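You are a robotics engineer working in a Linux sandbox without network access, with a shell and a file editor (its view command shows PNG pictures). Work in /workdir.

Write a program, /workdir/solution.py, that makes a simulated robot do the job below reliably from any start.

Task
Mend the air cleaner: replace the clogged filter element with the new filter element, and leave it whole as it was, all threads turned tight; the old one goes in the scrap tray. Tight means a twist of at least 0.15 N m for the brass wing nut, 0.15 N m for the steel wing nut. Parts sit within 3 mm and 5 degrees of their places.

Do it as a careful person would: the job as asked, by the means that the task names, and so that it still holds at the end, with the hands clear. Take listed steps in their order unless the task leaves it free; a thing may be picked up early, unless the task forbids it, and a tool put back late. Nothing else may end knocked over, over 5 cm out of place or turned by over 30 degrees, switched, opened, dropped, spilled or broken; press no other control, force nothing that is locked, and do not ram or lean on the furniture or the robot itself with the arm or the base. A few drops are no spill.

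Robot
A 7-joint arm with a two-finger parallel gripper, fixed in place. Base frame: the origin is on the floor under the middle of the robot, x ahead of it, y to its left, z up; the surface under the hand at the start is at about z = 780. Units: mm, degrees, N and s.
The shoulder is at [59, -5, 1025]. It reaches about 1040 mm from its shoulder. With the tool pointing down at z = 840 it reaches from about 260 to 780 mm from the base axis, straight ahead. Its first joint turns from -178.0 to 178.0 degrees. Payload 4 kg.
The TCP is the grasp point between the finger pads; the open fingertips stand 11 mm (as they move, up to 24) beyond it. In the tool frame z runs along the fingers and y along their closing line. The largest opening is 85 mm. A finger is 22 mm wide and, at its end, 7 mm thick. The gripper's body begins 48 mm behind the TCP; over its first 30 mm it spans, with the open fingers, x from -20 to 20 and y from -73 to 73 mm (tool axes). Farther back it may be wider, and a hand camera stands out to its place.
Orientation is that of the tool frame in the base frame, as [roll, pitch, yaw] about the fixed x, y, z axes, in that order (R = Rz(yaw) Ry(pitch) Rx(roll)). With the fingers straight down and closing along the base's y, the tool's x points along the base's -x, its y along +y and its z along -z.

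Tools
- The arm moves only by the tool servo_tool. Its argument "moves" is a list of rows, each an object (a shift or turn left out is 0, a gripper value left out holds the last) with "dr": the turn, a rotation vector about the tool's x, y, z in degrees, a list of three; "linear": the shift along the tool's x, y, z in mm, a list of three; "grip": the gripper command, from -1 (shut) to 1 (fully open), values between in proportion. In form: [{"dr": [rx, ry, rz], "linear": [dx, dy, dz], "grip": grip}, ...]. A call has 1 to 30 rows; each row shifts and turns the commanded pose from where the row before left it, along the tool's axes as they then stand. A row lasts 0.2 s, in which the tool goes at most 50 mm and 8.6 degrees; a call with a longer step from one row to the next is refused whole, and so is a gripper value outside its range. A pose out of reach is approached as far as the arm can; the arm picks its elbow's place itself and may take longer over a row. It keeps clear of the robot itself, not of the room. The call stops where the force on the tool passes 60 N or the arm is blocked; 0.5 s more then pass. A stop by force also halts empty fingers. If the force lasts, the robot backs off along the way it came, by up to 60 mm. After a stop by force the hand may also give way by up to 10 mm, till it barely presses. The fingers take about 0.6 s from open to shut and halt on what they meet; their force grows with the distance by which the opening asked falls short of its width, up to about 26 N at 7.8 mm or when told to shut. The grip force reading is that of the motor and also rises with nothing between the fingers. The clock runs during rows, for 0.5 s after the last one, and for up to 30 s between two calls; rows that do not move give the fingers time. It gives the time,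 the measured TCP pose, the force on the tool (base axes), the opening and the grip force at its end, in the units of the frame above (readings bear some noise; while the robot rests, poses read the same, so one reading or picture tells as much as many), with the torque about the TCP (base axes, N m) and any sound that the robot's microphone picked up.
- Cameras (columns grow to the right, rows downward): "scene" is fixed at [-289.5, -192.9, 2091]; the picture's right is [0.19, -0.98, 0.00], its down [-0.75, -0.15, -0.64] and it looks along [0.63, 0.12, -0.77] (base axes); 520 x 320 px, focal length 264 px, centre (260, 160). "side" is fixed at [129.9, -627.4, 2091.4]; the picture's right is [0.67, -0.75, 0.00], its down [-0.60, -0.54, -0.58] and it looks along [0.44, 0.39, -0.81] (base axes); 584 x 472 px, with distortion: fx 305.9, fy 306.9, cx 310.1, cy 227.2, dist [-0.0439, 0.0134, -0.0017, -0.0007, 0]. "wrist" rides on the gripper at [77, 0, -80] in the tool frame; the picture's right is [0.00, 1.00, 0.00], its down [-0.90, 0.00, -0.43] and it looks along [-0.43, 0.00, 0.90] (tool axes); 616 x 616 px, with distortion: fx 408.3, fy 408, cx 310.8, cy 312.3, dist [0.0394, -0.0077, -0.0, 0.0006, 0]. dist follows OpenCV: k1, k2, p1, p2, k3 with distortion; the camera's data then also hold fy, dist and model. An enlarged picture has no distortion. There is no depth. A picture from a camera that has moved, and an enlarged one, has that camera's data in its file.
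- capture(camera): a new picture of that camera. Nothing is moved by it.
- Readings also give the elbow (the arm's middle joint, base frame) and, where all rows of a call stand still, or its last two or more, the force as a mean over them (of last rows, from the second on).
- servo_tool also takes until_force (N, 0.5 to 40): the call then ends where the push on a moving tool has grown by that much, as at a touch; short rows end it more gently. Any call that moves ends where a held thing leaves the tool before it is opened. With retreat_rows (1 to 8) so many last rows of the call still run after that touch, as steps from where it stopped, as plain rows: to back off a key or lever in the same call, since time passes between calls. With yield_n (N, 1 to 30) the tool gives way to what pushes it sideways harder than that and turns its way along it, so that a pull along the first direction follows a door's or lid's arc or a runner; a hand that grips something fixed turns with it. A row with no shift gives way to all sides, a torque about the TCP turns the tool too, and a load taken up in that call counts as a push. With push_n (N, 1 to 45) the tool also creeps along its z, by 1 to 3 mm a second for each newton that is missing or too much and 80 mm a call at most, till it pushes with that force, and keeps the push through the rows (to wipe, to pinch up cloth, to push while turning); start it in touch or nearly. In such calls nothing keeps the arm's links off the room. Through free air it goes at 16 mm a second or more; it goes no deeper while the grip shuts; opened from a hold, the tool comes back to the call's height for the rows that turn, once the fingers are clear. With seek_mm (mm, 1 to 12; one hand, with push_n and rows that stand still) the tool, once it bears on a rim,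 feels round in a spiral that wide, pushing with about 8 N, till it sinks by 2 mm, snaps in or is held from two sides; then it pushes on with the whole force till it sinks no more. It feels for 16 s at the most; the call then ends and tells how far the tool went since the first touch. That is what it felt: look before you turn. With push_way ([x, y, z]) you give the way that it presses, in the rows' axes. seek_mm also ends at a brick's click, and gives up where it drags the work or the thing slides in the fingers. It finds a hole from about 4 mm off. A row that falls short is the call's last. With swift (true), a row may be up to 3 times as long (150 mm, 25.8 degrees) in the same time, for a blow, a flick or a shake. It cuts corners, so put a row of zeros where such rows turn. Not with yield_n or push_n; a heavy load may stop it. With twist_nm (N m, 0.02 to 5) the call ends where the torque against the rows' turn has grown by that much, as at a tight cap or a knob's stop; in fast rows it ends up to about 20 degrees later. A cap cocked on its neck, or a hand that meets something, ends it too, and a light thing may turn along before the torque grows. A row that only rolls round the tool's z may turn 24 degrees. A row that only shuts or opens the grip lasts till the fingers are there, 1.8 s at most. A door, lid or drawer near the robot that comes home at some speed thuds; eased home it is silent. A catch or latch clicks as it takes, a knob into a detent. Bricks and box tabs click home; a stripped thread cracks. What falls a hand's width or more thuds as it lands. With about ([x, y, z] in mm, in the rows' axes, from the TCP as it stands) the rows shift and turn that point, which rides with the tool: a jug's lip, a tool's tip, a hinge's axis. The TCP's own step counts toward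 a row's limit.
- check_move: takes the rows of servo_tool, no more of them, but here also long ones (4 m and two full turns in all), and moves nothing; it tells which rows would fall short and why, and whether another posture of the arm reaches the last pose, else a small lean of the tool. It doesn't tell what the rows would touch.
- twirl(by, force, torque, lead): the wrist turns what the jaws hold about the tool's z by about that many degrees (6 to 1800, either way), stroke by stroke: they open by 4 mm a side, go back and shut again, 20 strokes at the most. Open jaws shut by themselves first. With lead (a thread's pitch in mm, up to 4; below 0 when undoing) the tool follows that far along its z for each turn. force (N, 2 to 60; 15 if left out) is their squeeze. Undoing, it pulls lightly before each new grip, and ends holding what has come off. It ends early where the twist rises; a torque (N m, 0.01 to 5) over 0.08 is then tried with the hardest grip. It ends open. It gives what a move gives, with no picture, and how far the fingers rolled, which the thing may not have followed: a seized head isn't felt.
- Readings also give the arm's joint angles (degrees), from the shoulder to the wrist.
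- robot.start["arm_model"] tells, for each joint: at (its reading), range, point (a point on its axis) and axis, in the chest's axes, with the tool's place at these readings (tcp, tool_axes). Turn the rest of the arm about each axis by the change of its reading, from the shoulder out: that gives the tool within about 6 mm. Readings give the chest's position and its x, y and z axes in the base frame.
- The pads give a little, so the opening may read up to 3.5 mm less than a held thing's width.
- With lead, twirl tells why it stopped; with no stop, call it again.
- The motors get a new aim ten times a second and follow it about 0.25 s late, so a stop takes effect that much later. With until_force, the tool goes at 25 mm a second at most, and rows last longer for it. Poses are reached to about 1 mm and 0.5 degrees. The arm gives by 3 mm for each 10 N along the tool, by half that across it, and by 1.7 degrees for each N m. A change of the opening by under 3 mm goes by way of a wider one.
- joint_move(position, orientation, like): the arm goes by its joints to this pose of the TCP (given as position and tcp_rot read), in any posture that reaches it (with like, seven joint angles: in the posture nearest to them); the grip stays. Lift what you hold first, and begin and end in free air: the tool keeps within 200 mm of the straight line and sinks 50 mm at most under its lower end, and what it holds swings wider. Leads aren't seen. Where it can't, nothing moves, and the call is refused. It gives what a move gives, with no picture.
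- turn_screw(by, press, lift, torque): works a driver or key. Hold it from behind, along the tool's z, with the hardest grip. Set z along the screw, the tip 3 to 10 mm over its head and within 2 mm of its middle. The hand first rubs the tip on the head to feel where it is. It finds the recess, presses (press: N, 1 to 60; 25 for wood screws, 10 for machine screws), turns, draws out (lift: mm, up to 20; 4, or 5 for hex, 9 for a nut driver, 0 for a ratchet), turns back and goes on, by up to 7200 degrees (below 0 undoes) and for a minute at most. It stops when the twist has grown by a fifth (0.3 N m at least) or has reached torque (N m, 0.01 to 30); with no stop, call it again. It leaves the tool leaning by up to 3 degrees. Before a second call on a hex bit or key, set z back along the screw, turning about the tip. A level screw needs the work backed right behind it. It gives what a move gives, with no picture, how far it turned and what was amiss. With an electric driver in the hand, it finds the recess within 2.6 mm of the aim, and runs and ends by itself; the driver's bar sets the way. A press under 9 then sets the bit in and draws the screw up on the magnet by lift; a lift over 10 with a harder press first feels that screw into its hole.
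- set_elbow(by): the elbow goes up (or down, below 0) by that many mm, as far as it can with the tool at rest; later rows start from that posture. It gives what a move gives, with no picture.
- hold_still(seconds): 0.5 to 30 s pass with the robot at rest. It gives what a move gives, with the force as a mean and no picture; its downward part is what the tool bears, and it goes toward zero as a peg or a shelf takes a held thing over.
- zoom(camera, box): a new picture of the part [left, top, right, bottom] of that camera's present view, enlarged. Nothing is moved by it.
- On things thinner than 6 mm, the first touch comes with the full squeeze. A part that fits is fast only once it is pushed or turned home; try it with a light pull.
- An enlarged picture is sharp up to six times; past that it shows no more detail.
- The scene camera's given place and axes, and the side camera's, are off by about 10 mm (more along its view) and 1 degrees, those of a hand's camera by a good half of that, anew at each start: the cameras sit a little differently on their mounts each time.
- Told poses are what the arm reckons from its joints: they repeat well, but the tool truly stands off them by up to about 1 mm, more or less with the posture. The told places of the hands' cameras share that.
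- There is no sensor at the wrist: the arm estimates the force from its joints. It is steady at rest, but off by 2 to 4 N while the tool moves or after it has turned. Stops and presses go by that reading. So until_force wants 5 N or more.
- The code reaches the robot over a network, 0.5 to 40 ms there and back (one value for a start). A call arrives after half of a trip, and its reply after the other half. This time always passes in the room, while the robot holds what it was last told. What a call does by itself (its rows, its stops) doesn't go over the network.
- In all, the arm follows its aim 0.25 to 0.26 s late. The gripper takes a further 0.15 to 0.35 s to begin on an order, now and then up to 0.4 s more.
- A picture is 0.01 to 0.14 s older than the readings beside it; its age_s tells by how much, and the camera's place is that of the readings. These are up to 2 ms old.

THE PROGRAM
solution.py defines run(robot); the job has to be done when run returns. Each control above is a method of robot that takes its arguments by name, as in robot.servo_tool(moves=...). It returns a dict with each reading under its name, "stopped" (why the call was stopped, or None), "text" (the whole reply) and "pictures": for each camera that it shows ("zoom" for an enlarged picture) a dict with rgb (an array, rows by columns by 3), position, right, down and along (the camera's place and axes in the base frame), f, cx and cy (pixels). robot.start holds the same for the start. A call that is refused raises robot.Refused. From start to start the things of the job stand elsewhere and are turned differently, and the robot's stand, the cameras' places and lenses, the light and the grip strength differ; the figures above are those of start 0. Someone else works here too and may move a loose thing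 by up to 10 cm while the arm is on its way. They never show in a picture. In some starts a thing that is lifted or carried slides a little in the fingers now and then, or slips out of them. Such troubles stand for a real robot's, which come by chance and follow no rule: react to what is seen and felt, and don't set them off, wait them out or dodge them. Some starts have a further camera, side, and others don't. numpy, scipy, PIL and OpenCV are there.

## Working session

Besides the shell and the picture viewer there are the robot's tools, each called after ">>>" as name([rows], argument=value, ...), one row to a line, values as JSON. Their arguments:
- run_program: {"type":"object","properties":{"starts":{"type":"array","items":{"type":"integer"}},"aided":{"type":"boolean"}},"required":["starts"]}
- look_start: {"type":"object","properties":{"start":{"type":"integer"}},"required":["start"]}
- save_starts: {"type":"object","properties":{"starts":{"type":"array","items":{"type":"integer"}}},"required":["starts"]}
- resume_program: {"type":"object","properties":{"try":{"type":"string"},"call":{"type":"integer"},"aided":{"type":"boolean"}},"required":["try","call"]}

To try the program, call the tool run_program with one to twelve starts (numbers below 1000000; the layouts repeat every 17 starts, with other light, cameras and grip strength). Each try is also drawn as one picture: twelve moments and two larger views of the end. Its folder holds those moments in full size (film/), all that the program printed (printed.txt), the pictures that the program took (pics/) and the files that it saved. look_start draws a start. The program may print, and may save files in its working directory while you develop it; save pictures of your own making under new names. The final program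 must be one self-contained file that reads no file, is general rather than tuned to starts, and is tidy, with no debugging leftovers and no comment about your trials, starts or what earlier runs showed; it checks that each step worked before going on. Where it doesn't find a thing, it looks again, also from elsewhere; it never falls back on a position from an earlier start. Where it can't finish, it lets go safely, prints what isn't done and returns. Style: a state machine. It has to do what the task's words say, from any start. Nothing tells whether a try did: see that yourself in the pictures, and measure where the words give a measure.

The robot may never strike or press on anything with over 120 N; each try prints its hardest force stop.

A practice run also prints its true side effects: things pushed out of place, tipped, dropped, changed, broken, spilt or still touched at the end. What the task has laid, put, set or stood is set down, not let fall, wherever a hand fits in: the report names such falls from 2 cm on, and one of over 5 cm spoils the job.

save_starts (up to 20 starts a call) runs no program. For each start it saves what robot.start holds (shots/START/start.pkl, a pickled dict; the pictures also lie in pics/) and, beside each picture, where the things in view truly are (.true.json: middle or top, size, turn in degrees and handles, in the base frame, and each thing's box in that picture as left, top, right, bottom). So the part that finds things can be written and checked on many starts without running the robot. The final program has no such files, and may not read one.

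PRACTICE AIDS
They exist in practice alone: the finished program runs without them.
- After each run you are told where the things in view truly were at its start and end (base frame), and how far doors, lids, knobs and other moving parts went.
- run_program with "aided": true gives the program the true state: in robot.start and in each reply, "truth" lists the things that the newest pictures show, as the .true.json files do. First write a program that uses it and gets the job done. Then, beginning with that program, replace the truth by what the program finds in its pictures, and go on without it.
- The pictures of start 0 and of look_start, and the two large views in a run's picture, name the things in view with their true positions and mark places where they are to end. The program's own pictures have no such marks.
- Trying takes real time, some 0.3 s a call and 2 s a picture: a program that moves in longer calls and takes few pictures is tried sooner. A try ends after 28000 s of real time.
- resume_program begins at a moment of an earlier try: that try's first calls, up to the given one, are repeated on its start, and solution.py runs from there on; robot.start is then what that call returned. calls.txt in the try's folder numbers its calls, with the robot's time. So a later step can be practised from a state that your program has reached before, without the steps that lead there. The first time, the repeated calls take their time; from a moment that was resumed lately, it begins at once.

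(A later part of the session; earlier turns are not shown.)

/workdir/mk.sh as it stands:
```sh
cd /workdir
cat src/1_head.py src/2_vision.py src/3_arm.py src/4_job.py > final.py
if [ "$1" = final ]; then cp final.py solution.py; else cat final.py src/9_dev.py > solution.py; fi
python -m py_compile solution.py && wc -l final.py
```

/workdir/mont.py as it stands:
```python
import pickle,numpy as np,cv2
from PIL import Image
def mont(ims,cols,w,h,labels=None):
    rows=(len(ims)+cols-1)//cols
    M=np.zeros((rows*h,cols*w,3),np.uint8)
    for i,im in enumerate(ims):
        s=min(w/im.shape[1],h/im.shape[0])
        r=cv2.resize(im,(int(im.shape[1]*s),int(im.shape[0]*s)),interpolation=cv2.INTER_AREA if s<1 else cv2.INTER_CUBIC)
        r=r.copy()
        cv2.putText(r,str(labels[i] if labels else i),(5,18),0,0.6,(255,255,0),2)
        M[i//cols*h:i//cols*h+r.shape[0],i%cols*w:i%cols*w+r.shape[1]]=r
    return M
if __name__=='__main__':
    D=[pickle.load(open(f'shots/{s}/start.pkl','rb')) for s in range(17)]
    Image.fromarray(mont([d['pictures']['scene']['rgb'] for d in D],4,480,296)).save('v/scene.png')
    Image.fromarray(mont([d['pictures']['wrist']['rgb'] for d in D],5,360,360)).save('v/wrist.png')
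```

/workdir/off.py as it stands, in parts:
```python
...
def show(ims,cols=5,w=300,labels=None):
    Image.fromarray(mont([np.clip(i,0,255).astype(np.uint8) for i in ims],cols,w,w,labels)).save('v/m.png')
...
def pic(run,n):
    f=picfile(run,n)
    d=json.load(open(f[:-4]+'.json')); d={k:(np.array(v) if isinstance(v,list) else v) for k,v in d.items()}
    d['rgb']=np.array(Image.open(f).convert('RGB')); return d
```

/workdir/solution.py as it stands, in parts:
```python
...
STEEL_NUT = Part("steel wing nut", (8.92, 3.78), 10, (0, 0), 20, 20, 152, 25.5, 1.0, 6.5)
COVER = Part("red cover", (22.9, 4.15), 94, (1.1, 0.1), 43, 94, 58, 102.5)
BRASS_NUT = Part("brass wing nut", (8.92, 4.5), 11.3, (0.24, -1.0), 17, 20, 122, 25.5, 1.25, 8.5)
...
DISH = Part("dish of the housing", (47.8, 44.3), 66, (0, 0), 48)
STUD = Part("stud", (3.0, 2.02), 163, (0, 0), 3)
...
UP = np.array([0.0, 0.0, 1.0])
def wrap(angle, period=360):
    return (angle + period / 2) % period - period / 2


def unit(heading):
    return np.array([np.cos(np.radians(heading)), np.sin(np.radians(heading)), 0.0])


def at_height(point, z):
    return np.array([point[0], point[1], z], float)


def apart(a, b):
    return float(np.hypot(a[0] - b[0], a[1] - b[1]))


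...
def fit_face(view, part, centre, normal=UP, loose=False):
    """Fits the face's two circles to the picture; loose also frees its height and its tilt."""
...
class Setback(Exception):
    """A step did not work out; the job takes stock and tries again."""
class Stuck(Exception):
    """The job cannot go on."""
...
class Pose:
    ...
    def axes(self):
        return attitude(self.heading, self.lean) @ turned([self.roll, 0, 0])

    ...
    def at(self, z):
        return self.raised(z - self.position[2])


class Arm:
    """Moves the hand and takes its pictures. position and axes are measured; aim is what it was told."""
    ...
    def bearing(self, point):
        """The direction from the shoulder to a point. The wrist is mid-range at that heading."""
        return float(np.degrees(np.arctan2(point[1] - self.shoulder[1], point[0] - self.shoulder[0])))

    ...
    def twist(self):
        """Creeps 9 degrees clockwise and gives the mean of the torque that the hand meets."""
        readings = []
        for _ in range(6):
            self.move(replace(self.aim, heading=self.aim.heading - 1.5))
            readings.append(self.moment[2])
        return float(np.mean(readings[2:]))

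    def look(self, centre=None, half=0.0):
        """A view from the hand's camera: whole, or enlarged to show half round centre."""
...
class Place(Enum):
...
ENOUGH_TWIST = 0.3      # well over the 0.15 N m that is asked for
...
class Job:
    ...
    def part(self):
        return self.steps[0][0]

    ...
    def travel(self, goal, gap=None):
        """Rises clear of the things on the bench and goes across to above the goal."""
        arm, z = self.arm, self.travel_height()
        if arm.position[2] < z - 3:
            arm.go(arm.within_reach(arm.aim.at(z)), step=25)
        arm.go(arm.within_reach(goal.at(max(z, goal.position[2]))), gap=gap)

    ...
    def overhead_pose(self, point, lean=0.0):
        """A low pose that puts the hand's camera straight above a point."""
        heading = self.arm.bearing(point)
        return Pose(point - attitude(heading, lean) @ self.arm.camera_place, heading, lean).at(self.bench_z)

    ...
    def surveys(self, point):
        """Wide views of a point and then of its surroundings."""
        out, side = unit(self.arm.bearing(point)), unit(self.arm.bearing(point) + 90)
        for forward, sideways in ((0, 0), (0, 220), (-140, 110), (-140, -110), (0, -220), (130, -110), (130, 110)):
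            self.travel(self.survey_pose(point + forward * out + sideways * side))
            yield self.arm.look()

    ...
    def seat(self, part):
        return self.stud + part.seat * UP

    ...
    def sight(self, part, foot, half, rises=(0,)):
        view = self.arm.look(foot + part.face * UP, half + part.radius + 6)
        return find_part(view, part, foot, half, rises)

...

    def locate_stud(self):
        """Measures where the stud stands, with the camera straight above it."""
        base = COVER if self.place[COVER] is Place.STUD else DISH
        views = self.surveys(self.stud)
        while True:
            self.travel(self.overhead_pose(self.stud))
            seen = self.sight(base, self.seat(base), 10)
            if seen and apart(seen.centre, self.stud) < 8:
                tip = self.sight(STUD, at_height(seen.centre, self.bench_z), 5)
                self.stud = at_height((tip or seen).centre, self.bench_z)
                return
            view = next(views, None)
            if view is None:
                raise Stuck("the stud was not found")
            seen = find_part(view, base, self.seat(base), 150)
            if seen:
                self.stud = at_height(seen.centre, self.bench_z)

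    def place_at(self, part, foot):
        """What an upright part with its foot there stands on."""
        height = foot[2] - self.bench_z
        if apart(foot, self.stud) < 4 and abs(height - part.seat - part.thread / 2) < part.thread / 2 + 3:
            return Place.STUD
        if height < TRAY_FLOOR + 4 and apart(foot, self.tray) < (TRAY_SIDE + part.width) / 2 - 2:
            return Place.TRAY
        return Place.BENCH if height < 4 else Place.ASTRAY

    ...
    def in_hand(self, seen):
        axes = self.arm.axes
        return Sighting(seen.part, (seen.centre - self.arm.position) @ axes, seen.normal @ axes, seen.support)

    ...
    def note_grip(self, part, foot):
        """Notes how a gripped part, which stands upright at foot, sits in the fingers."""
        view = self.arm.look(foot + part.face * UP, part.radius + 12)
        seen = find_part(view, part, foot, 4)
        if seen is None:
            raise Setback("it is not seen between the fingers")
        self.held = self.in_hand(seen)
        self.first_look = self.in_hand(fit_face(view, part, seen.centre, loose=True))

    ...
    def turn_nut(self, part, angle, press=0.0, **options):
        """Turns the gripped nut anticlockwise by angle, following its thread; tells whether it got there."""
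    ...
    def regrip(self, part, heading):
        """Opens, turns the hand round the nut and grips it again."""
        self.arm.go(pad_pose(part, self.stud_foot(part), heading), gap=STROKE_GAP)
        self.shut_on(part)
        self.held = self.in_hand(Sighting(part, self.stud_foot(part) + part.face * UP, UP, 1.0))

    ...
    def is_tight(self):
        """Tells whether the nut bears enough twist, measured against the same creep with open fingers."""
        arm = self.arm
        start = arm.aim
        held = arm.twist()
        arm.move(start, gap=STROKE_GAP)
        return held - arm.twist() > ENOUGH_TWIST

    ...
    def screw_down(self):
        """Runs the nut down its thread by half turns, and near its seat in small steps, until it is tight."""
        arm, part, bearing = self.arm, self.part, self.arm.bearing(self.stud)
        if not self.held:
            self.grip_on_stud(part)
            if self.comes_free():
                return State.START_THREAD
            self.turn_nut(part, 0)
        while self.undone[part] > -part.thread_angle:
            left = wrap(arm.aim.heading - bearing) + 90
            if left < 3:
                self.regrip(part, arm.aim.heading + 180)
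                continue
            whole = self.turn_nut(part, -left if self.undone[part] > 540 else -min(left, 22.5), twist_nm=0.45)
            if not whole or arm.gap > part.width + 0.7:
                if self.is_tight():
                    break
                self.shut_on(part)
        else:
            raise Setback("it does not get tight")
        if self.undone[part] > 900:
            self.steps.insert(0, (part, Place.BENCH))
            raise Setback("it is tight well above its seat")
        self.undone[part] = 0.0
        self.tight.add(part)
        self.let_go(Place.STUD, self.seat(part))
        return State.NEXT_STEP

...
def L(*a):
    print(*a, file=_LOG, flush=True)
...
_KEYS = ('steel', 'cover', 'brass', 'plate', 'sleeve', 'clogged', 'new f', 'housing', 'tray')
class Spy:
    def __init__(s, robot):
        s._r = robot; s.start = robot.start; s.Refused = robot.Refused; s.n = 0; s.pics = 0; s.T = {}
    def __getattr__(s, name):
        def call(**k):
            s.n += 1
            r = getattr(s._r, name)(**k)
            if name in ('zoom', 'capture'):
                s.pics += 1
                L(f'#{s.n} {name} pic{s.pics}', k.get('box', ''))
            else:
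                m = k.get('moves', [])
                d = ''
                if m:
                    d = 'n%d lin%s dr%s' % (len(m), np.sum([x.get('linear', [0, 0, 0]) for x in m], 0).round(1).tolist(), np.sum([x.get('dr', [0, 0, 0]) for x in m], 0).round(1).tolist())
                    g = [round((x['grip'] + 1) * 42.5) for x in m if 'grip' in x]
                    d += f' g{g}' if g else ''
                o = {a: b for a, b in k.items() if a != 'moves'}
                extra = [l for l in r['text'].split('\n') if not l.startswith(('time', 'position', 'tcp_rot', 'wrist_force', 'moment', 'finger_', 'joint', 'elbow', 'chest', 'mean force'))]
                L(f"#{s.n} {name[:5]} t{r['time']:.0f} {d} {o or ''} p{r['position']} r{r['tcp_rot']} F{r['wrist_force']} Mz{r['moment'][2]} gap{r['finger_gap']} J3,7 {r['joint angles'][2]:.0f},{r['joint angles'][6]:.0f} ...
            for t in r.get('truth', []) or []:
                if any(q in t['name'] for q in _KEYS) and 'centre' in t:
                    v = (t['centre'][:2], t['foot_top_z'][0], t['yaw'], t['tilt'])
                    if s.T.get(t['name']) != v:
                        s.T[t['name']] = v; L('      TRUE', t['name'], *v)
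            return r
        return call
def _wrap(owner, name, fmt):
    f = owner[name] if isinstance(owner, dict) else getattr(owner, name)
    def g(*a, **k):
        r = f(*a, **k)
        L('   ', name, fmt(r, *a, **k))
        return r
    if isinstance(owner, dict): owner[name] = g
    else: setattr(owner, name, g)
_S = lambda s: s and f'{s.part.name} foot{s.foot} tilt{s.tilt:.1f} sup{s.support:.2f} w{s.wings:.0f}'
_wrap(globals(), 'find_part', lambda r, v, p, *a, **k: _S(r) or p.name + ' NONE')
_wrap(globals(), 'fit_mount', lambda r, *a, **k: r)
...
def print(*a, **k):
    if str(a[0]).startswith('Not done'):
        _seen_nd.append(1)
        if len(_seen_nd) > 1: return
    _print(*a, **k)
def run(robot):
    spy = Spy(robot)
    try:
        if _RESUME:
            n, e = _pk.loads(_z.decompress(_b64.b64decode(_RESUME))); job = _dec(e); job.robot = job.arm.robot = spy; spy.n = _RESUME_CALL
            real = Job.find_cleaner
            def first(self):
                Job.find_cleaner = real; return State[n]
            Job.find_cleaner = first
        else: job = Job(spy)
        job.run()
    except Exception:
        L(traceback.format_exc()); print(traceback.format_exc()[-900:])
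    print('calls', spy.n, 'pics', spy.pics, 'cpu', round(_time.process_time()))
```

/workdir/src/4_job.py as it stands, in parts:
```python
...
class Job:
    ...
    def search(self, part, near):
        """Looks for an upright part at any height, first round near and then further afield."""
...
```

```bash
cd /workdir && cat > ed.py <<'P'
def sub(f,a,b):
    f='src/'+{1:'1_head',2:'2_vision',3:'3_arm',4:'4_job',9:'9_dev'}[f]+'.py'
    s=open(f).read(); assert s.count(a)==1,(f,a[:60],s.count(a)); open(f,'w').write(s.replace(a,b))
def between(f,a,z,b):
    f='src/'+{1:'1_head',2:'2_vision',3:'3_arm',4:'4_job',9:'9_dev'}[f]+'.py'
    s=open(f).read(); assert s.count(a)==1,(f,a,s.count(a)); i=s.index(a); j=s.index(z,i); open(f,'w').write(s[:i]+b+s[j:])
P
python - <<'P'
from ed import *
sub(1,'(1.1, 0.1), 43','(0.95, 0.07), 43')
between(4,'    def locate_stud(self):','    def place_at','''    def locate_stud(self):
        """Measures where the stud stands, by its tip, with the camera straight above it."""
        near, views = self.stud, self.surveys(self.stud)
        while True:
            self.travel(self.overhead_pose(near))
            tip = self.sight(STUD, near, 6)
            if tip:
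                self.stud = tip.foot
                return
            view = next(views, None)
            if view is None:
                raise Stuck("the stud was not found")
            base = COVER if self.place[COVER] is Place.STUD else DISH
            seen = find_part(view, base, self.seat(base), 120)
            near = at_height(seen.centre, self.bench_z) if seen else self.stud

''')
sub(4,'''        if apart(foot, self.stud) < 4 and abs(height - part.seat - part.thread / 2) < part.thread / 2 + 3:
''','''        if apart(foot, self.stud) < 4 and -10 < height - part.seat < (20 if part.pitch else 3):
''')
sub(4,'''        seen = find_part(view, part, foot, 4)
        if seen is None:
            raise Setback("it is not seen between the fingers")
        self.held = self.in_hand(seen)
''','''        across = self.arm.axes[:, 1]
        centre = foot + part.face * UP
        centre = centre - across * ((centre - self.arm.position) @ across)
        seen = fit_face(view, part, centre)
        if seen.support < 0.3 or apart(seen.centre, centre) > 2:
            seen.centre = centre
        self.held = self.in_hand(seen)
''')
between(4,'''        while self.undone[part] > -part.thread_angle:''','''                if self.is_tight():''','''        twists = [arm.moment[2]]
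        while self.undone[part] > -part.thread_angle:
            left = wrap(arm.aim.heading - bearing) + 90
            if left < 3:
                self.regrip(part, arm.aim.heading + 180)
                continue
            whole = self.turn_nut(part, -left if self.undone[part] > 540 else -min(left, 12), twist_nm=0.45)
            twists.append(arm.moment[2])
            if not whole or twists[-1] > np.median(twists) + ENOUGH_TWIST:
''')
sub(3,'Creeps 9 degrees','Creeps 6 degrees')
sub(3,'self.aim.heading - 1.5','self.aim.heading - 1')
# dev: scores, find log, forced drops
sub(9,"_wrap(globals(), 'find_part', lambda r, v, p, *a, **k: _S(r) or p.name + ' NONE')",'''_sc = [0.]
_sf = spot_face
def spot_face(*a, **k):
    r = _sf(*a, **k); _sc.append(r[1]); return r
_fp = find_part
_FINDS = open('finds.pkl', 'wb')
def find_part(v, p, *a, **k):
    import pickle
    del _sc[1:]
    r = _fp(v, p, *a, **k)
    L('    find_part', _S(r) or p.name + ' NONE', f'sc{max(_sc):.2f}')
    pickle.dump((_SPY[0].pics, p.name, a, k, r and (r.centre, r.support), max(_sc)), _FINDS); _FINDS.flush()
    return r
_SPY = []
_VIEWS = open('views.pkl', 'wb')
_lk = Arm.look
def _look(self, *a, **k):
    import pickle
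    v = _lk(self, *a, **k)
    pickle.dump((_SPY[0].pics, {k: x for k, x in v.picture.items() if k != 'rgb'}, self.mount, self.white, self.position, self.axes), _VIEWS); _VIEWS.flush()
    return v
Arm.look = _look''')
sub(9,"    spy = Spy(robot)\n","    spy = Spy(robot); _SPY.append(spy)\n")
sub(9,"            r = getattr(s._r, name)(**k)\n","            r = (_CALL(s, name, k) if _CALL else None) or getattr(s._r, name)(**k)\n")
sub(9,"class Spy:","_CALL = None\nclass Spy:")
P
cat > x_drop.py <<'P'

_rng = np.random.default_rng()
_armed = [None]
def _HOOK(job, n):
    if n in ('SET_DOWN', 'FIT'):
        p = 0.25 if job.part.pitch and not job.setbacks else 0.7
        _armed[0] = job if _rng.random() < p and job.setbacks[job.part] < 2 else None
    else:
        _armed[0] = None
    if n == 'GIVE_UP':
        name = job.part.name
        t = [v for k, v in job.robot.T.items() if name in k]
        if t:
            c = np.array([*t[0][0], t[0][1] + job.part.radius * 0.7]); arm = job.arm
            print('LIES', name, t[0])
            with suppress(Setback):
                job.travel(job.overhead_pose(c)); arm.look(c, 70)
                for turn in (0, 70, 140, -70, -140):
                    h = arm.bearing(c) + turn
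                    job.travel(Pose(c - 10 * unit(h), h).at(job.bench_z + 190)); arm.look(c, 60)
def _CALL(s, name, k):
    m = k.get('moves', [])
    if _armed[0] and name == 'servo_tool' and len(k) == 1 and len(m) >= 3 and _rng.random() < 0.5:
        _armed[0] = None
        i = int(_rng.integers(0, len(m) - 1)); m = [dict(x) for x in m[:i + 3]]; m[i]['grip'] = 1.0
        s._r.servo_tool(moves=m)
        r = dict(s._r.servo_tool(moves=[{'grip': -1.0}])); r['stopped'] = 'FORCED DROP; x'
        return r
P
sh mk.sh; cat x_drop.py >> solution.py; python -m py_compile solution.py
```

```text
1381 final.py
```

>>> run_program(starts=[0,1,2,3,4,5,6,7,8,9,10,11], aided=true)

```text
start 0: the program ran to its end; ended at 550 s after 406 calls; force stops 0; side effects: none; picture: runs/023_start0/film.png
truly, at the start (base frame, mm): new filter element middle [504.0, -196.0, 807.0], turned -98.0 degrees; red cover middle [354.0, -353.0, 885.0], turned -135.0 degrees; steel wing nut middle [354.0, -353.0, 942.0], turned -135.0 degrees; air scrap top [212.0, -481.0, 784.0], turned -135.0 degrees; pot of mint middle [585.0, 14.0, 871.0], turned -129.0 degrees; air cleaner housing middle [354.0, -353.0, 861.0], turned -135.0 degrees
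truly, at the end (base frame, mm): new filter element middle [504.0, -196.0, 807.0], turned -98.0 degrees; red cover middle [350.0, -339.0, 900.0], turned -135.0 degrees; steel wing nut middle [205.0, -312.0, 790.0], turned -77.0 degrees; air scrap top [212.0, -481.0, 784.0], turned -135.0 degrees; air cleaner housing middle [354.0, -353.0, 861.0], turned -135.0 degrees; scrap tray middle [212.0, -481.0, 795.0], turned -135.0 degrees; clay plant pot middle [615.0, -474.0, 850.0], turned -135.0 degrees; clay plant pot middle [453.0, -636.0, 850.0], turned -135.0 degrees; pot of mint middle [729.0, -131.0, 870.0], turned -159.0 degrees; pot of mint middle [585.0, 14.0, 871.0], turned -129.0 degrees
Setback with the red cover: a move was FORCED DROP.
Setback with the red cover: it is not where it was.
Setback with the red cover: it is not where it was.
Setback with the red cover: it is not where it was.
Setback with the red cover: it is not where it was.
Setback with the red cover: it is not where it was.
Setback with the red cover: it is not where it was.
Setback with the red cover: it is not where it was.
LIES red cover ([350.0, -339.0], 829.0, -135.0, 30)
Not done: the red cover to the bench.
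calls 405 pics 166 cpu 29

start 1: the program ran to its end; ended at 672 s after 342 calls; force stops 0; side effects: air element old was dropped, not set down; picture: runs/023_start1/film.png
truly, at the start (base frame, mm): new filter element middle [367.0, -221.0, 807.0], turned 120.0 degrees; red cover middle [460.0, -318.0, 885.0], turned -135.0 degrees; steel wing nut middle [460.0, -318.0, 942.0], turned -135.0 degrees; air scrap top [318.0, -445.0, 784.0], turned -135.0 degrees; air cleaner housing middle [460.0, -318.0, 861.0], turned -135.0 degrees; pot of mint middle [691.0, 49.0, 871.0], turned -129.0 degrees
truly, at the end (base frame, mm): new filter element middle [317.0, -339.0, 802.0], turned 113.0 degrees; foam sleeve middle [526.0, -108.0, 806.0], turned -110.0 degrees; white retaining plate middle [249.0, -325.0, 784.0], turned -156.0 degrees; red cover middle [594.0, -215.0, 827.0], turned -131.0 degrees; brass wing nut middle [331.0, -276.0, 790.0], turned -27.0 degrees; steel wing nut middle [485.0, -158.0, 790.0], turned 158.0 degrees; clogged filter element middle [298.0, -296.0, 802.0], turned -63.0 degrees; air scrap top [317.0, -447.0, 784.0], turned -135.0 degrees; scrap tray middle [317.0, -447.0, 795.0], turned -135.0 degrees; air cleaner housing middle [460.0, -318.0, 861.0], turned -135.0 degrees; clay plant pot middle [559.0, -601.0, 850.0], turned -135.0 degrees; clay plant pot middle [721.0, -438.0, 850.0], turned -135.0 degrees
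Setback with the red cover: a move was FORCED DROP.
Setback with the brass wing nut: a move was FORCED DROP.
Setback with the clogged filter element: a move was FORCED DROP.
Setback with the new filter element: it is not where it was.
Setback with the new filter element: a move was FORCED DROP.
Stuck: the new filter element was not found.
LIES new filter element ([317.0, -339.0], 770.0, 113.0, 90)
Not done: the new filter element to the stud.
calls 338 pics 90 cpu 92

start 2: the program ran to its end; ended at 302 s after 160 calls; force stops 0; side effects: none; picture: runs/023_start2/film.png
truly, at the start (base frame, mm): new filter element middle [665.0, -178.0, 807.0], turned 143.0 degrees; red cover middle [566.0, -283.0, 885.0], turned -135.0 degrees; steel wing nut middle [566.0, -283.0, 942.0], turned -135.0 degrees; air scrap top [424.0, -410.0, 784.0], turned -135.0 degrees
truly, at the end (base frame, mm): new filter element middle [665.0, -178.0, 807.0], turned 143.0 degrees; foam sleeve middle [566.0, -283.0, 864.0], turned -135.0 degrees; white retaining plate middle [566.0, -283.0, 897.0], turned -135.0 degrees; red cover middle [473.0, -194.0, 823.0], turned -155.0 degrees; brass wing nut middle [566.0, -283.0, 913.0], turned -135.0 degrees; steel wing nut middle [501.0, -145.0, 790.0], turned 162.0 degrees; air scrap top [424.0, -410.0, 784.0], turned -135.0 degrees; air cleaner housing middle [566.0, -283.0, 861.0], turned -135.0 degrees; scrap tray middle [424.0, -410.0, 795.0], turned -135.0 degrees; clay plant pot middle [827.0, -403.0, 850.0], turned -135.0 degrees; clay plant pot middle [665.0, -566.0, 850.0], turned -135.0 degrees; pot of mint middle [797.0, 85.0, 871.0], turned -129.0 degrees
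Setback with the red cover: it has left the hand.
Setback with the red cover: a move was FORCED DROP.
Stuck: the red cover was not found.
LIES red cover ([473.0, -194.0], 761.0, -155.0, 91)
Not done: the red cover to the bench.
calls 159 pics 47 cpu 41

start 3: the program ran to its end; ended at 672 s after 366 calls; force stops 0; side effects: none; picture: runs/023_start3/film.png
truly, at the start (base frame, mm): new filter element middle [402.0, -265.0, 807.0], turned 45.0 degrees; red cover middle [495.0, -353.0, 885.0], turned -135.0 degrees; steel wing nut middle [495.0, -353.0, 942.0], turned -135.0 degrees; air scrap top [354.0, -481.0, 784.0], turned -135.0 degrees; scrap tray middle [354.0, -481.0, 795.0], turned -135.0 degrees; air cleaner housing middle [495.0, -353.0, 861.0], turned -135.0 degrees
truly, at the end (base frame, mm): new filter element middle [400.0, -258.0, 807.0], turned 48.0 degrees; foam sleeve middle [496.0, -354.0, 864.0], turned -135.0 degrees; white retaining plate middle [496.0, -354.0, 897.0], turned -135.0 degrees; red cover middle [574.0, -216.0, 827.0], turned -119.0 degrees; brass wing nut middle [380.0, -292.0, 789.0], turned -27.0 degrees; steel wing nut middle [489.0, -195.0, 790.0], turned 155.0 degrees; air scrap top [354.0, -481.0, 784.0], turned -135.0 degrees; air cleaner housing middle [495.0, -354.0, 861.0], turned -135.0 degrees; scrap tray middle [354.0, -481.0, 795.0], turned -135.0 degrees; clay plant pot middle [594.0, -636.0, 850.0], turned -135.0 degrees; clay plant pot middle [757.0, -474.0, 850.0], turned -135.0 degrees
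Setback with the steel wing nut: a move was FORCED DROP.
Setback with the red cover: a move was FORCED DROP.
Setback with the brass wing nut: a move was FORCED DROP.
Setback with the brass wing nut: it is not where it was.
Setback with the brass wing nut: a move was stopped in row 6: the force on the tool changed by as much as was asked.
Setback with the brass wing nut: the fingers shut to 0 mm.
Setback with the brass wing nut: a move was stopped in row 6: the force on the tool changed by as much as was asked.
Setback with the brass wing nut: it is not where it was.
Setback with the brass wing nut: a move was stopped in row 6: the force on the tool changed by as much as was asked.
Setback with the brass wing nut: a move was stopped in row 6: the force on the tool changed by as much as was asked.
LIES brass wing nut ([380.0, -292.0], 776.0, -27.0, 90)
Not done: the brass wing nut to the bench.
calls 363 pics 109 cpu 90

start 4: the program ran to its end; ended at 445 s after 211 calls; force stops 0; side effects: none; picture: runs/023_start4/film.png
truly, at the start (base frame, mm): new filter element middle [561.0, -74.0, 807.0], turned -140.0 degrees; red cover middle [460.0, -389.0, 885.0], turned -135.0 degrees; steel wing nut middle [460.0, -389.0, 942.0], turned -135.0 degrees; air scrap top [318.0, -516.0, 784.0], turned -135.0 degrees; pot of mint middle [691.0, -21.0, 871.0], turned -129.0 degrees
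truly, at the end (base frame, mm): new filter element middle [561.0, -74.0, 807.0], turned -140.0 degrees; foam sleeve middle [459.0, -389.0, 864.0], turned -135.0 degrees; white retaining plate middle [459.0, -388.0, 897.0], turned -135.0 degrees; red cover middle [551.0, -263.0, 827.0], turned -122.0 degrees; brass wing nut middle [330.0, -309.0, 790.0], turned -22.0 degrees; steel wing nut middle [419.0, -239.0, 790.0], turned -50.0 degrees; clogged filter element middle [459.0, -388.0, 865.0], turned -135.0 degrees; air scrap top [318.0, -516.0, 784.0], turned -135.0 degrees; air cleaner housing middle [460.0, -389.0, 861.0], turned -135.0 degrees; scrap tray middle [318.0, -516.0, 795.0], turned -135.0 degrees; clay plant pot middle [559.0, -672.0, 850.0], turned -135.0 degrees
Setback with the red cover: a move was FORCED DROP.
Setback with the brass wing nut: a move was FORCED DROP.
Stuck: the brass wing nut was not found.
LIES brass wing nut ([330.0, -309.0], 780.0, -22.0, 0)
Not done: the brass wing nut to the bench.
calls 209 pics 50 cpu 39

start 5: the program ran to its end; ended at 552 s after 285 calls; force stops 0; side effects: none; picture: runs/023_start5/film.png
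truly, at the start (base frame, mm): new filter element middle [578.0, -178.0, 807.0], turned -56.0 degrees; red cover middle [495.0, -424.0, 885.0], turned -135.0 degrees; steel wing nut middle [495.0, -424.0, 942.0], turned -135.0 degrees; air scrap top [354.0, -551.0, 784.0], turned -135.0 degrees
truly, at the end (base frame, mm): new filter element middle [578.0, -178.0, 807.0], turned -56.0 degrees; foam sleeve middle [425.0, -341.0, 809.0], turned -101.0 degrees; white retaining plate middle [261.0, -454.0, 784.0], turned -157.0 degrees; red cover middle [453.0, -272.0, 827.0], turned -126.0 degrees; steel wing nut middle [344.0, -384.0, 790.0], turned 130.0 degrees; clogged filter element middle [355.0, -351.0, 803.0], turned 34.0 degrees; air scrap top [354.0, -551.0, 784.0], turned -135.0 degrees; air cleaner housing middle [495.0, -424.0, 861.0], turned -135.0 degrees; scrap tray middle [354.0, -551.0, 795.0], turned -135.0 degrees; clay plant pot middle [757.0, -544.0, 850.0], turned -135.0 degrees; clay plant pot middle [594.0, -707.0, 850.0], turned -135.0 degrees; pot of mint middle [726.0, -57.0, 871.0], turned -129.0 degrees
Setback with the brass wing nut: a move was FORCED DROP.
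Setback with the foam sleeve: a move was FORCED DROP.
Stuck: the foam sleeve was not found.
LIES foam sleeve ([425.0, -341.0], 768.0, -101.0, 90)
Not done: the foam sleeve to the bench.
calls 283 pics 78 cpu 59

start 6: the program ran to its end; ended at 564 s after 295 calls; force stops 0; side effects: none; picture: runs/023_start6/film.png
truly, at the start (base frame, mm): new filter element middle [538.0, -136.0, 807.0], turned -173.0 degrees; red cover middle [424.0, -353.0, 885.0], turned -135.0 degrees; steel wing nut middle [424.0, -353.0, 942.0], turned -135.0 degrees; air scrap top [283.0, -481.0, 784.0], turned -135.0 degrees; scrap tray middle [283.0, -481.0, 795.0], turned -135.0 degrees; air cleaner housing middle [424.0, -353.0, 861.0], turned -135.0 degrees
truly, at the end (base frame, mm): new filter element middle [360.0, -263.0, 806.0], turned 27.0 degrees; foam sleeve middle [500.0, -200.0, 809.0], turned -44.0 degrees; white retaining plate middle [443.0, -137.0, 784.0], turned -104.0 degrees; red cover middle [299.0, -286.0, 827.0], turned -141.0 degrees; brass wing nut middle [359.0, -154.0, 790.0], turned -43.0 degrees; steel wing nut middle [364.0, -233.0, 790.0], turned -45.0 degrees; clogged filter element middle [279.0, -475.0, 811.0], turned -156.0 degrees; air scrap top [283.0, -481.0, 784.0], turned -135.0 degrees; air cleaner housing middle [424.0, -353.0, 861.0], turned -135.0 degrees; scrap tray middle [283.0, -481.0, 795.0], turned -135.0 degrees; clay plant pot middle [686.0, -474.0, 850.0], turned -135.0 degrees; pot of mint middle [655.0, 14.0, 871.0], turned -129.0 degrees; clay plant pot middle [523.0, -636.0, 850.0], turned -135.0 degrees
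Setback with the steel wing nut: a move was stopped in row 11: the held thing left the tool.
Setback with the red cover: a move was FORCED DROP.
Setback with the brass wing nut: a move was stopped in row 3: the held thing left the tool.
Setback with the retaining plate: a move was FORCED DROP.
Setback with the foam sleeve: a move was FORCED DROP.
Setback with the new filter element: a move was FORCED DROP.
Stuck: the new filter element was not found.
LIES new filter element ([360.0, -263.0], 774.0, 27.0, 100)
Not done: the new filter element to the stud.
calls 291 pics 74 cpu 59

start 7: the program ran to its end; ended at 597 s after 289 calls; force stops 0; side effects: air element old was dropped, not set down; picture: runs/023_start7/film.png
truly, at the start (base frame, mm): new filter element middle [673.0, -237.0, 807.0], turned 38.0 degrees; red cover middle [495.0, -353.0, 885.0], turned -135.0 degrees; steel wing nut middle [495.0, -353.0, 942.0], turned -135.0 degrees; air scrap top [354.0, -481.0, 784.0], turned -135.0 degrees
truly, at the end (base frame, mm): new filter element middle [673.0, -237.0, 807.0], turned 38.0 degrees; foam sleeve middle [357.0, -324.0, 806.0], turned -143.0 degrees; red cover middle [402.0, -407.0, 839.0], turned -125.0 degrees; steel wing nut middle [465.0, -204.0, 790.0], turned 156.0 degrees; clogged filter element middle [156.0, -466.0, 803.0], turned -65.0 degrees; air scrap top [353.0, -482.0, 784.0], turned -135.0 degrees; scrap tray middle [353.0, -482.0, 795.0], turned -135.0 degrees; air cleaner housing middle [495.0, -353.0, 861.0], turned -135.0 degrees
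Setback with the red cover: a move was FORCED DROP.
Setback with the clogged filter element: a move was FORCED DROP.
Stuck: the clogged filter element was not found.
LIES clogged filter element ([156.0, -466.0], 772.0, -65.0, 90)
Not done: the clogged filter element to the tray.
calls 287 pics 74 cpu 79

start 8: the program ran to its end; ended at 1404 s after 777 calls; force stops 0; side effects: none; picture: runs/023_start8/film.png
truly, at the start (base frame, mm): new filter element middle [613.0, -297.0, 807.0], turned 37.0 degrees; red cover middle [530.0, -460.0, 885.0], turned -135.0 degrees; steel wing nut middle [530.0, -460.0, 942.0], turned -135.0 degrees; air scrap top [389.0, -587.0, 784.0], turned -135.0 degrees
truly, at the end (base frame, mm): new filter element middle [530.0, -460.0, 865.0], turned 27.0 degrees; red cover middle [531.0, -461.0, 885.0], turned -131.0 degrees; steel wing nut middle [531.0, -460.0, 942.0], turned -10.0 degrees; clogged filter element middle [389.0, -583.0, 811.0], turned -152.0 degrees; air scrap top [389.0, -587.0, 784.0], turned -135.0 degrees; air cleaner housing middle [531.0, -460.0, 861.0], turned -135.0 degrees; scrap tray middle [389.0, -587.0, 795.0], turned -135.0 degrees; clay plant pot middle [792.0, -580.0, 850.0], turned -135.0 degrees; clay plant pot middle [629.0, -742.0, 850.0], turned -135.0 degrees
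Setback with the retaining plate: a move was FORCED DROP.
Setback with the new filter element: a move was FORCED DROP.
Setback with the new filter element: a move was FORCED DROP.
Setback with the retaining plate: a move was FORCED DROP.
Setback with the red cover: it stops 5.9 mm over its seat.
Setback with the red cover: a move was FORCED DROP.
Setback with the red cover: it is not where it was.
Setback with the red cover: it stops 9.2 mm over its seat.
Setback with the steel wing nut: a move was FORCED DROP.
Done: the new element is in, both nuts are tight and the old element is in the scrap tray.
calls 771 pics 159 cpu 47

start 9: the program ran to its end; ended at 298 s after 154 calls; force stops 0; side effects: none; picture: runs/023_start9/film.png
truly, at the start (base frame, mm): new filter element middle [396.0, -181.0, 807.0], turned -17.0 degrees; red cover middle [495.0, -283.0, 885.0], turned -135.0 degrees; steel wing nut middle [495.0, -283.0, 942.0], turned -135.0 degrees; air scrap top [354.0, -410.0, 784.0], turned -135.0 degrees; scrap tray middle [354.0, -410.0, 795.0], turned -135.0 degrees; air cleaner housing middle [495.0, -283.0, 861.0], turned -135.0 degrees
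truly, at the end (base frame, mm): new filter element middle [396.0, -181.0, 807.0], turned -17.0 degrees; foam sleeve middle [495.0, -283.0, 864.0], turned -135.0 degrees; white retaining plate middle [495.0, -283.0, 897.0], turned -135.0 degrees; red cover middle [523.0, -82.0, 828.0], turned 147.0 degrees; steel wing nut middle [503.0, -120.0, 793.0], turned -148.0 degrees; air scrap top [354.0, -410.0, 784.0], turned -135.0 degrees; air cleaner housing middle [495.0, -283.0, 861.0], turned -135.0 degrees; pot of mint middle [726.0, 85.0, 871.0], turned -129.0 degrees; pot of mint middle [871.0, -60.0, 870.0], turned -159.0 degrees; clay plant pot middle [757.0, -403.0, 850.0], turned -135.0 degrees; scrap tray middle [354.0, -410.0, 795.0], turned -135.0 degrees
Setback with the red cover: a move was FORCED DROP.
Stuck: the red cover was not found.
LIES red cover ([523.0, -82.0], 778.0, 147.0, 177)
Not done: the red cover to the bench.
calls 153 pics 48 cpu 52

start 10: the program ran to its end; ended at 556 s after 282 calls; force stops 0; side effects: air element old was dropped, not set down; picture: runs/023_start10/film.png
truly, at the start (base frame, mm): new filter element middle [697.0, -227.0, 807.0], turned 78.0 degrees; red cover middle [530.0, -389.0, 885.0], turned -135.0 degrees; steel wing nut middle [530.0, -389.0, 942.0], turned -135.0 degrees; air scrap top [389.0, -516.0, 784.0], turned -135.0 degrees
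truly, at the end (base frame, mm): new filter element middle [697.0, -227.0, 807.0], turned 78.0 degrees; foam sleeve middle [495.0, -278.0, 806.0], turned -129.0 degrees; white retaining plate middle [608.0, -131.0, 784.0], turned -109.0 degrees; red cover middle [382.0, -348.0, 827.0], turned -143.0 degrees; steel wing nut middle [502.0, -239.0, 790.0], turned 151.0 degrees; clogged filter element middle [414.0, -529.0, 806.0], turned -135.0 degrees; air scrap top [389.0, -516.0, 784.0], turned -135.0 degrees; scrap tray middle [389.0, -516.0, 795.0], turned -135.0 degrees; air cleaner housing middle [531.0, -389.0, 861.0], turned -135.0 degrees; clay plant pot middle [629.0, -672.0, 850.0], turned -135.0 degrees; plant saucer middle [439.0, -863.0, 794.0], turned -135.0 degrees; clay plant pot middle [792.0, -509.0, 850.0], turned -135.0 degrees
Setback with the red cover: a move was FORCED DROP.
Setback with the foam sleeve: a move was FORCED DROP.
Setback with the clogged filter element: a move was FORCED DROP.
Stuck: the clogged filter element was not found.
LIES clogged filter element ([414.0, -529.0], 778.0, -135.0, 90)
Not done: the clogged filter element to the tray.
calls 279 pics 68 cpu 54

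start 11: the program ran to its end; ended at 524 s after 279 calls; force stops 0; side effects: none; picture: runs/023_start11/film.png
truly, at the start (base frame, mm): new filter element middle [515.0, -58.0, 807.0], turned 168.0 degrees; red cover middle [530.0, -247.0, 885.0], turned -135.0 degrees; steel wing nut middle [530.0, -247.0, 942.0], turned -135.0 degrees; air scrap top [389.0, -375.0, 784.0], turned -135.0 degrees; scrap tray middle [389.0, -375.0, 795.0], turned -135.0 degrees
truly, at the end (base frame, mm): new filter element middle [515.0, -58.0, 807.0], turned 168.0 degrees; foam sleeve middle [304.0, -293.0, 809.0], turned 103.0 degrees; white retaining plate middle [449.0, -175.0, 784.0], turned -178.0 degrees; red cover middle [646.0, -134.0, 827.0], turned -120.0 degrees; brass wing nut middle [392.0, -169.0, 790.0], turned 137.0 degrees; steel wing nut middle [369.0, -242.0, 790.0], turned 143.0 degrees; clogged filter element middle [530.0, -248.0, 865.0], turned -135.0 degrees; air scrap top [389.0, -375.0, 784.0], turned -135.0 degrees; scrap tray middle [389.0, -375.0, 795.0], turned -135.0 degrees; air cleaner housing middle [530.0, -247.0, 861.0], turned -135.0 degrees; clay plant pot middle [629.0, -530.0, 850.0], turned -135.0 degrees
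Setback with the retaining plate: a move was FORCED DROP.
Setback with the foam sleeve: a move was FORCED DROP.
Stuck: the foam sleeve was not found.
LIES foam sleeve ([304.0, -293.0], 779.0, 103.0, 90)
Not done: the foam sleeve to the bench.
calls 277 pics 77 cpu 61
```

```bash
cd /workdir; python - <<'P'
import glob,re
for s in range(12):
    L=open(f'runs/023_start{s}/log.txt').read().split('\n'); part=None
    for i,l in enumerate(L):
        m=re.match(r'== \w+ \S+ (.*) call',l)
        if m: part=m.group(1)
        if 'FORCED DROP; x' in l or 'left the tool' in l and l.startswith('#'):
            t=[x for x in L[i:i+60] if 'TRUE' in x and part in x]
            print(s,part,'F' if 'FORCED' in l else 'N',re.search(r'lin\[[^\]]*\]',l).group(0), t[0].split(part)[1] if t else None)
P
python - <<'P'
import sys; sys.path.insert(0,'/workdir')
import os; os.chdir('/workdir')
from off import *
ims=[];ls=[]
for s in (0,1,2,3,5,6,9,10):
    r=f'023_start{s}'; n=len([f for f in glob.glob(f'runs/{r}/pics/*.png') if '/000_' not in f])
    for k in (5,4,3,2,0): ims.append(pic(r,n-k)['rgb']); ls.append(f'{s}:{n-k}')
show(ims,10,200,ls)
P
```

```text
0 red cover F lin[-211.8, -65.9, 0.1]  [350.0, -339.0] 829.0 -135.0 30
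1 red cover F lin[77.4, 0.7, -0.0]  [594.0, -215.0] 780.0 -131.0 0
1 brass wing nut F lin[-195.3, -66.0, 0.2]  [331.0, -276.0] 780.0 -25.0 0
1 clogged filter element F lin[-82.2, 170.2, -0.0]  [299.0, -297.0] 775.0 -61.0 90
1 new filter element F lin[-84.1, -173.0, 0.2]  [317.0, -339.0] 770.0 113.0 90
2 red cover N lin[0.0, 0.0, -111.0]  [565.0, -283.0] 842.0 -133.0 2
2 red cover F lin[-226.0, 39.7, 0.1]  [473.0, -194.0] 761.0 -155.0 91
3 steel wing nut F lin[46.1, -160.2, -0.1]  [489.0, -195.0] 780.0 155.0 0
3 red cover F lin[-1.4, 0.0, -45.0] None
3 brass wing nut F lin[-197.5, -66.4, -0.2]  [380.0, -292.0] 776.0 -27.0 90
4 red cover F lin[77.0, 0.4, 0.1]  [551.0, -263.0] 780.0 -122.0 0
4 brass wing nut F lin[-162.8, -103.2, -1.2]  [330.0, -309.0] 780.0 -22.0 0
5 brass wing nut F lin[-206.1, -27.1, 0.1]  [285.0, -381.0] 780.0 -78.0 0
5 foam sleeve F lin[-127.1, -138.9, -0.1]  [425.0, -341.0] 768.0 -101.0 90
6 steel wing nut N lin[-55.6, -189.3, -0.1]  [363.0, -234.0] 780.0 -56.0 0
6 red cover F lin[-207.1, 76.7, 0.1]  [300.0, -286.0] 780.0 -142.0 0
6 brass wing nut N lin[77.7, 0.1, -0.1]  [359.0, -154.0] 780.0 -43.0 0
6 retaining plate F lin[77.5, 0.1, 0.1]  [443.0, -137.0] 780.0 -104.0 0
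6 foam sleeve F lin[-54.1, -144.6, 1.8]  [500.0, -200.0] 774.0 -44.0 90
6 new filter element F lin[77.2, -0.0, -0.1]  [360.0, -263.0] 774.0 27.0 100
7 red cover F lin[76.3, -0.6, -0.1]  [402.0, -406.0] 773.0 -127.0 144
7 clogged filter element F lin[-74.9, 170.4, 0.0]  [156.0, -466.0] 772.0 -65.0 90
8 retaining plate F lin[0.0, 0.0, -45.0] None
8 new filter element F lin[0.0, 0.0, -155.0]  [601.0, -307.0] 780.0 41.0 0
8 new filter element F lin[0.0, 0.0, -45.0]  [530.0, -460.0] 838.0 27.0 0
8 retaining plate F lin[0.0, 0.0, -158.4]  [265.0, -527.0] 780.0 -132.0 0
8 red cover F lin[-75.1, -0.2, -6.7]  [517.0, -452.0] 837.0 -128.0 29
8 steel wing nut F lin[0.0, 0.0, -155.0]  [487.0, -309.0] 780.0 -31.0 0
9 red cover F lin[-50.2, -138.8, -0.1]  [523.0, -82.0] 778.0 147.0 177
10 red cover F lin[-1.3, 0.0, -45.0] None
10 foam sleeve F lin[-189.2, -161.8, -0.0]  [495.0, -278.0] 780.0 -129.0 0
10 clogged filter element F lin[77.3, 1.2, 0.1]  [414.0, -529.0] 778.0 -135.0 90
11 retaining plate F lin[-240.9, 167.8, -0.1]  [449.0, -175.0] 780.0 -178.0 180
11 foam sleeve F lin[-244.2, 131.3, -0.2]  [304.0, -293.0] 779.0 103.0 90
```

View /workdir/v/m.png

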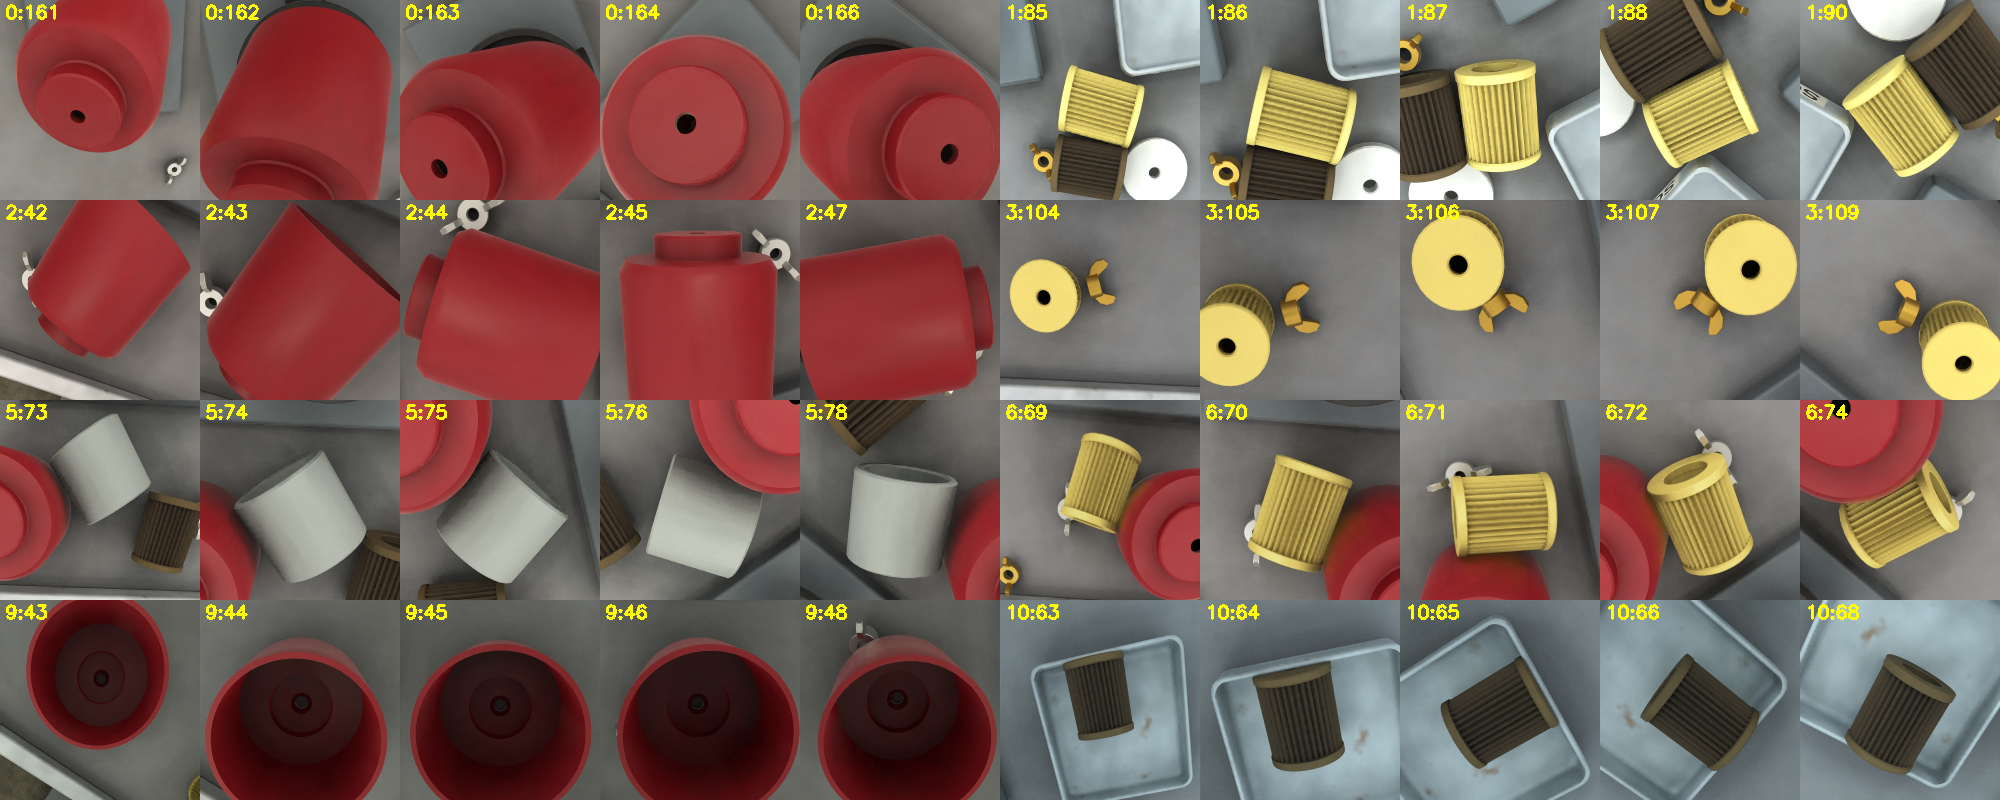

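```bash
cd /workdir && f(){ n=$(grep -n "^!!" runs/$1/log.txt | sed -n $2p | cut -d: -f1); sed -n "$n,$((n+$3))p" runs/$1/log.txt | grep -v "^#.* servo" | cut -c1-125; }; f 023_start1 3 34; echo; f 023_start4 2 40; echo; f 023_start3 3 26;  echo; f 023_start11 1 14
```

```text
!! Setback a move was FORCED DROP
== TAKE_STOCK 03:52:25 clogged filter element call 231 bench 780.0 stud [ 460.04 -318.07  780.  ]
== LOCATE 03:52:26 clogged filter element call 232 bench 780.0 stud [ 460.04 -318.07  780.  ]
#235 zoom pic49 [179, 0, 432, 252]
    find_part clogged filter element NONE sc0.04
    pinpoint None
#237 capture pic50 
    find_part clogged filter element foot[ 298.37 -312.74  840.  ] tilt0.0 sup0.54 w0 sc0.32
#239 zoom pic51 [140, 0, 471, 330]
    find_part clogged filter element NONE sc0.13
    pinpoint None
    find_part clogged filter element NONE sc0.28
#241 capture pic52 
    find_part clogged filter element NONE sc0.22
#243 capture pic53 
    find_part clogged filter element NONE sc0.29
#245 capture pic54 
    find_part clogged filter element foot[ 343.93 -232.81  780.  ] tilt0.0 sup0.56 w0 sc0.36
#247 zoom pic55 [185, 1, 434, 250]
    find_part clogged filter element foot[ 367.   -220.93  780.  ] tilt0.0 sup0.95 w0 sc0.79
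#249 zoom pic56 [123, 41, 306, 225]
    find_part clogged filter element foot[ 367.03 -221.23  780.  ] tilt0.0 sup0.91 w0 sc0.81
    find_part clogged filter element foot[ 367.25 -220.73  777.56] tilt0.0 sup0.82 w0 sc0.79
    pinpoint clogged filter element foot[ 367.25 -220.73  777.56] tilt0.0 sup0.82 w0

!! Setback a move was FORCED DROP
== TAKE_STOCK 03:52:27 brass wing nut call 170 bench 779.8 stud [ 460.15 -388.68  779.8 ]
== LOCATE 03:52:28 brass wing nut call 171 bench 779.8 stud [ 460.15 -388.68  779.8 ]
#174 zoom pic33 [202, 0, 423, 220]
    find_part brass wing nut foot[ 332.1  -308.38  769.8 ] tilt0.0 sup0.53 w158 sc0.90
#176 zoom pic34 [154, 32, 303, 181]
    find_part brass wing nut foot[ 331.66 -308.17  774.8 ] tilt0.0 sup0.80 w158 sc0.90
    find_part brass wing nut foot[ 331.7  -308.13  774.45] tilt0.0 sup0.80 w158 sc0.90
    pinpoint None
#178 capture pic35 
    find_part brass wing nut foot[ 332.58 -307.54  779.8 ] tilt0.0 sup0.93 w158 sc0.83
#180 zoom pic36 [204, 0, 424, 219]
    find_part brass wing nut foot[ 331.34 -308.19  769.8 ] tilt0.0 sup0.63 w158 sc0.90
#182 zoom pic37 [154, 32, 303, 181]
    find_part brass wing nut foot[ 330.9  -308.67  774.8 ] tilt0.0 sup0.79 w158 sc0.90
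    find_part brass wing nut foot[ 331.67 -308.23  771.25] tilt0.0 sup0.47 w158 sc0.90
    pinpoint None
    find_part brass wing nut NONE sc0.08
#184 capture pic38 
    find_part brass wing nut NONE sc0.22
#186 capture pic39 
    find_part brass wing nut foot[ 486.32 -101.75  919.8 ] tilt0.0 sup0.61 w82 sc0.31
#188 zoom pic40 [73, 0, 565, 492]
    find_part brass wing nut NONE sc0.07
    pinpoint None
    find_part brass wing nut NONE sc0.21
#190 capture pic41 
    find_part brass wing nut NONE sc0.06
#192 capture pic42 

!! Setback a move was FORCED DROP
== TAKE_STOCK 03:51:45 brass wing nut call 170 bench 779.9 stud [ 495.38 -353.23  779.9 ]
== LOCATE 03:51:45 brass wing nut call 171 bench 779.9 stud [ 495.38 -353.23  779.9 ]
#174 zoom pic33 [205, 4, 408, 207]
    find_part brass wing nut NONE sc0.09
    pinpoint None
#176 capture pic34 
    find_part brass wing nut foot[ 381.74 -287.45  779.9 ] tilt0.0 sup0.50 w10 sc0.44
#178 zoom pic35 [204, 3, 409, 208]
    find_part brass wing nut NONE sc0.24
    pinpoint None
    find_part brass wing nut foot[ 401.94 -245.82  779.9 ] tilt0.0 sup0.52 w106 sc0.37
#180 zoom pic36 [202, 0, 410, 208]
    find_part brass wing nut NONE sc0.29
    pinpoint None
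#182 capture pic37 
    find_part brass wing nut foot[ 443.3  -235.98  859.9 ] tilt0.0 sup0.62 w134 sc0.35
#184 zoom pic38 [162, 0, 454, 291]
    find_part brass wing nut NONE sc0.15

!! Setback a move was FORCED DROP
== TAKE_STOCK 03:50:20 retaining plate call 185 bench 779.6 stud [ 531.23 -246.95  779.6 ]
== LOCATE 03:50:21 retaining plate call 186 bench 779.6 stud [ 531.23 -246.95  779.6 ]
#189 zoom pic38 [186, 0, 446, 259]
    find_part retaining plate NONE sc0.23
    pinpoint None
#191 capture pic39 
    find_part retaining plate foot[ 450.21 -174.28  779.6 ] tilt0.0 sup1.00 w0 sc0.99
#193 zoom pic40 [184, 0, 443, 259]
    find_part retaining plate foot[ 450.14 -174.34  779.6 ] tilt0.0 sup1.00 w0 sc0.99
```

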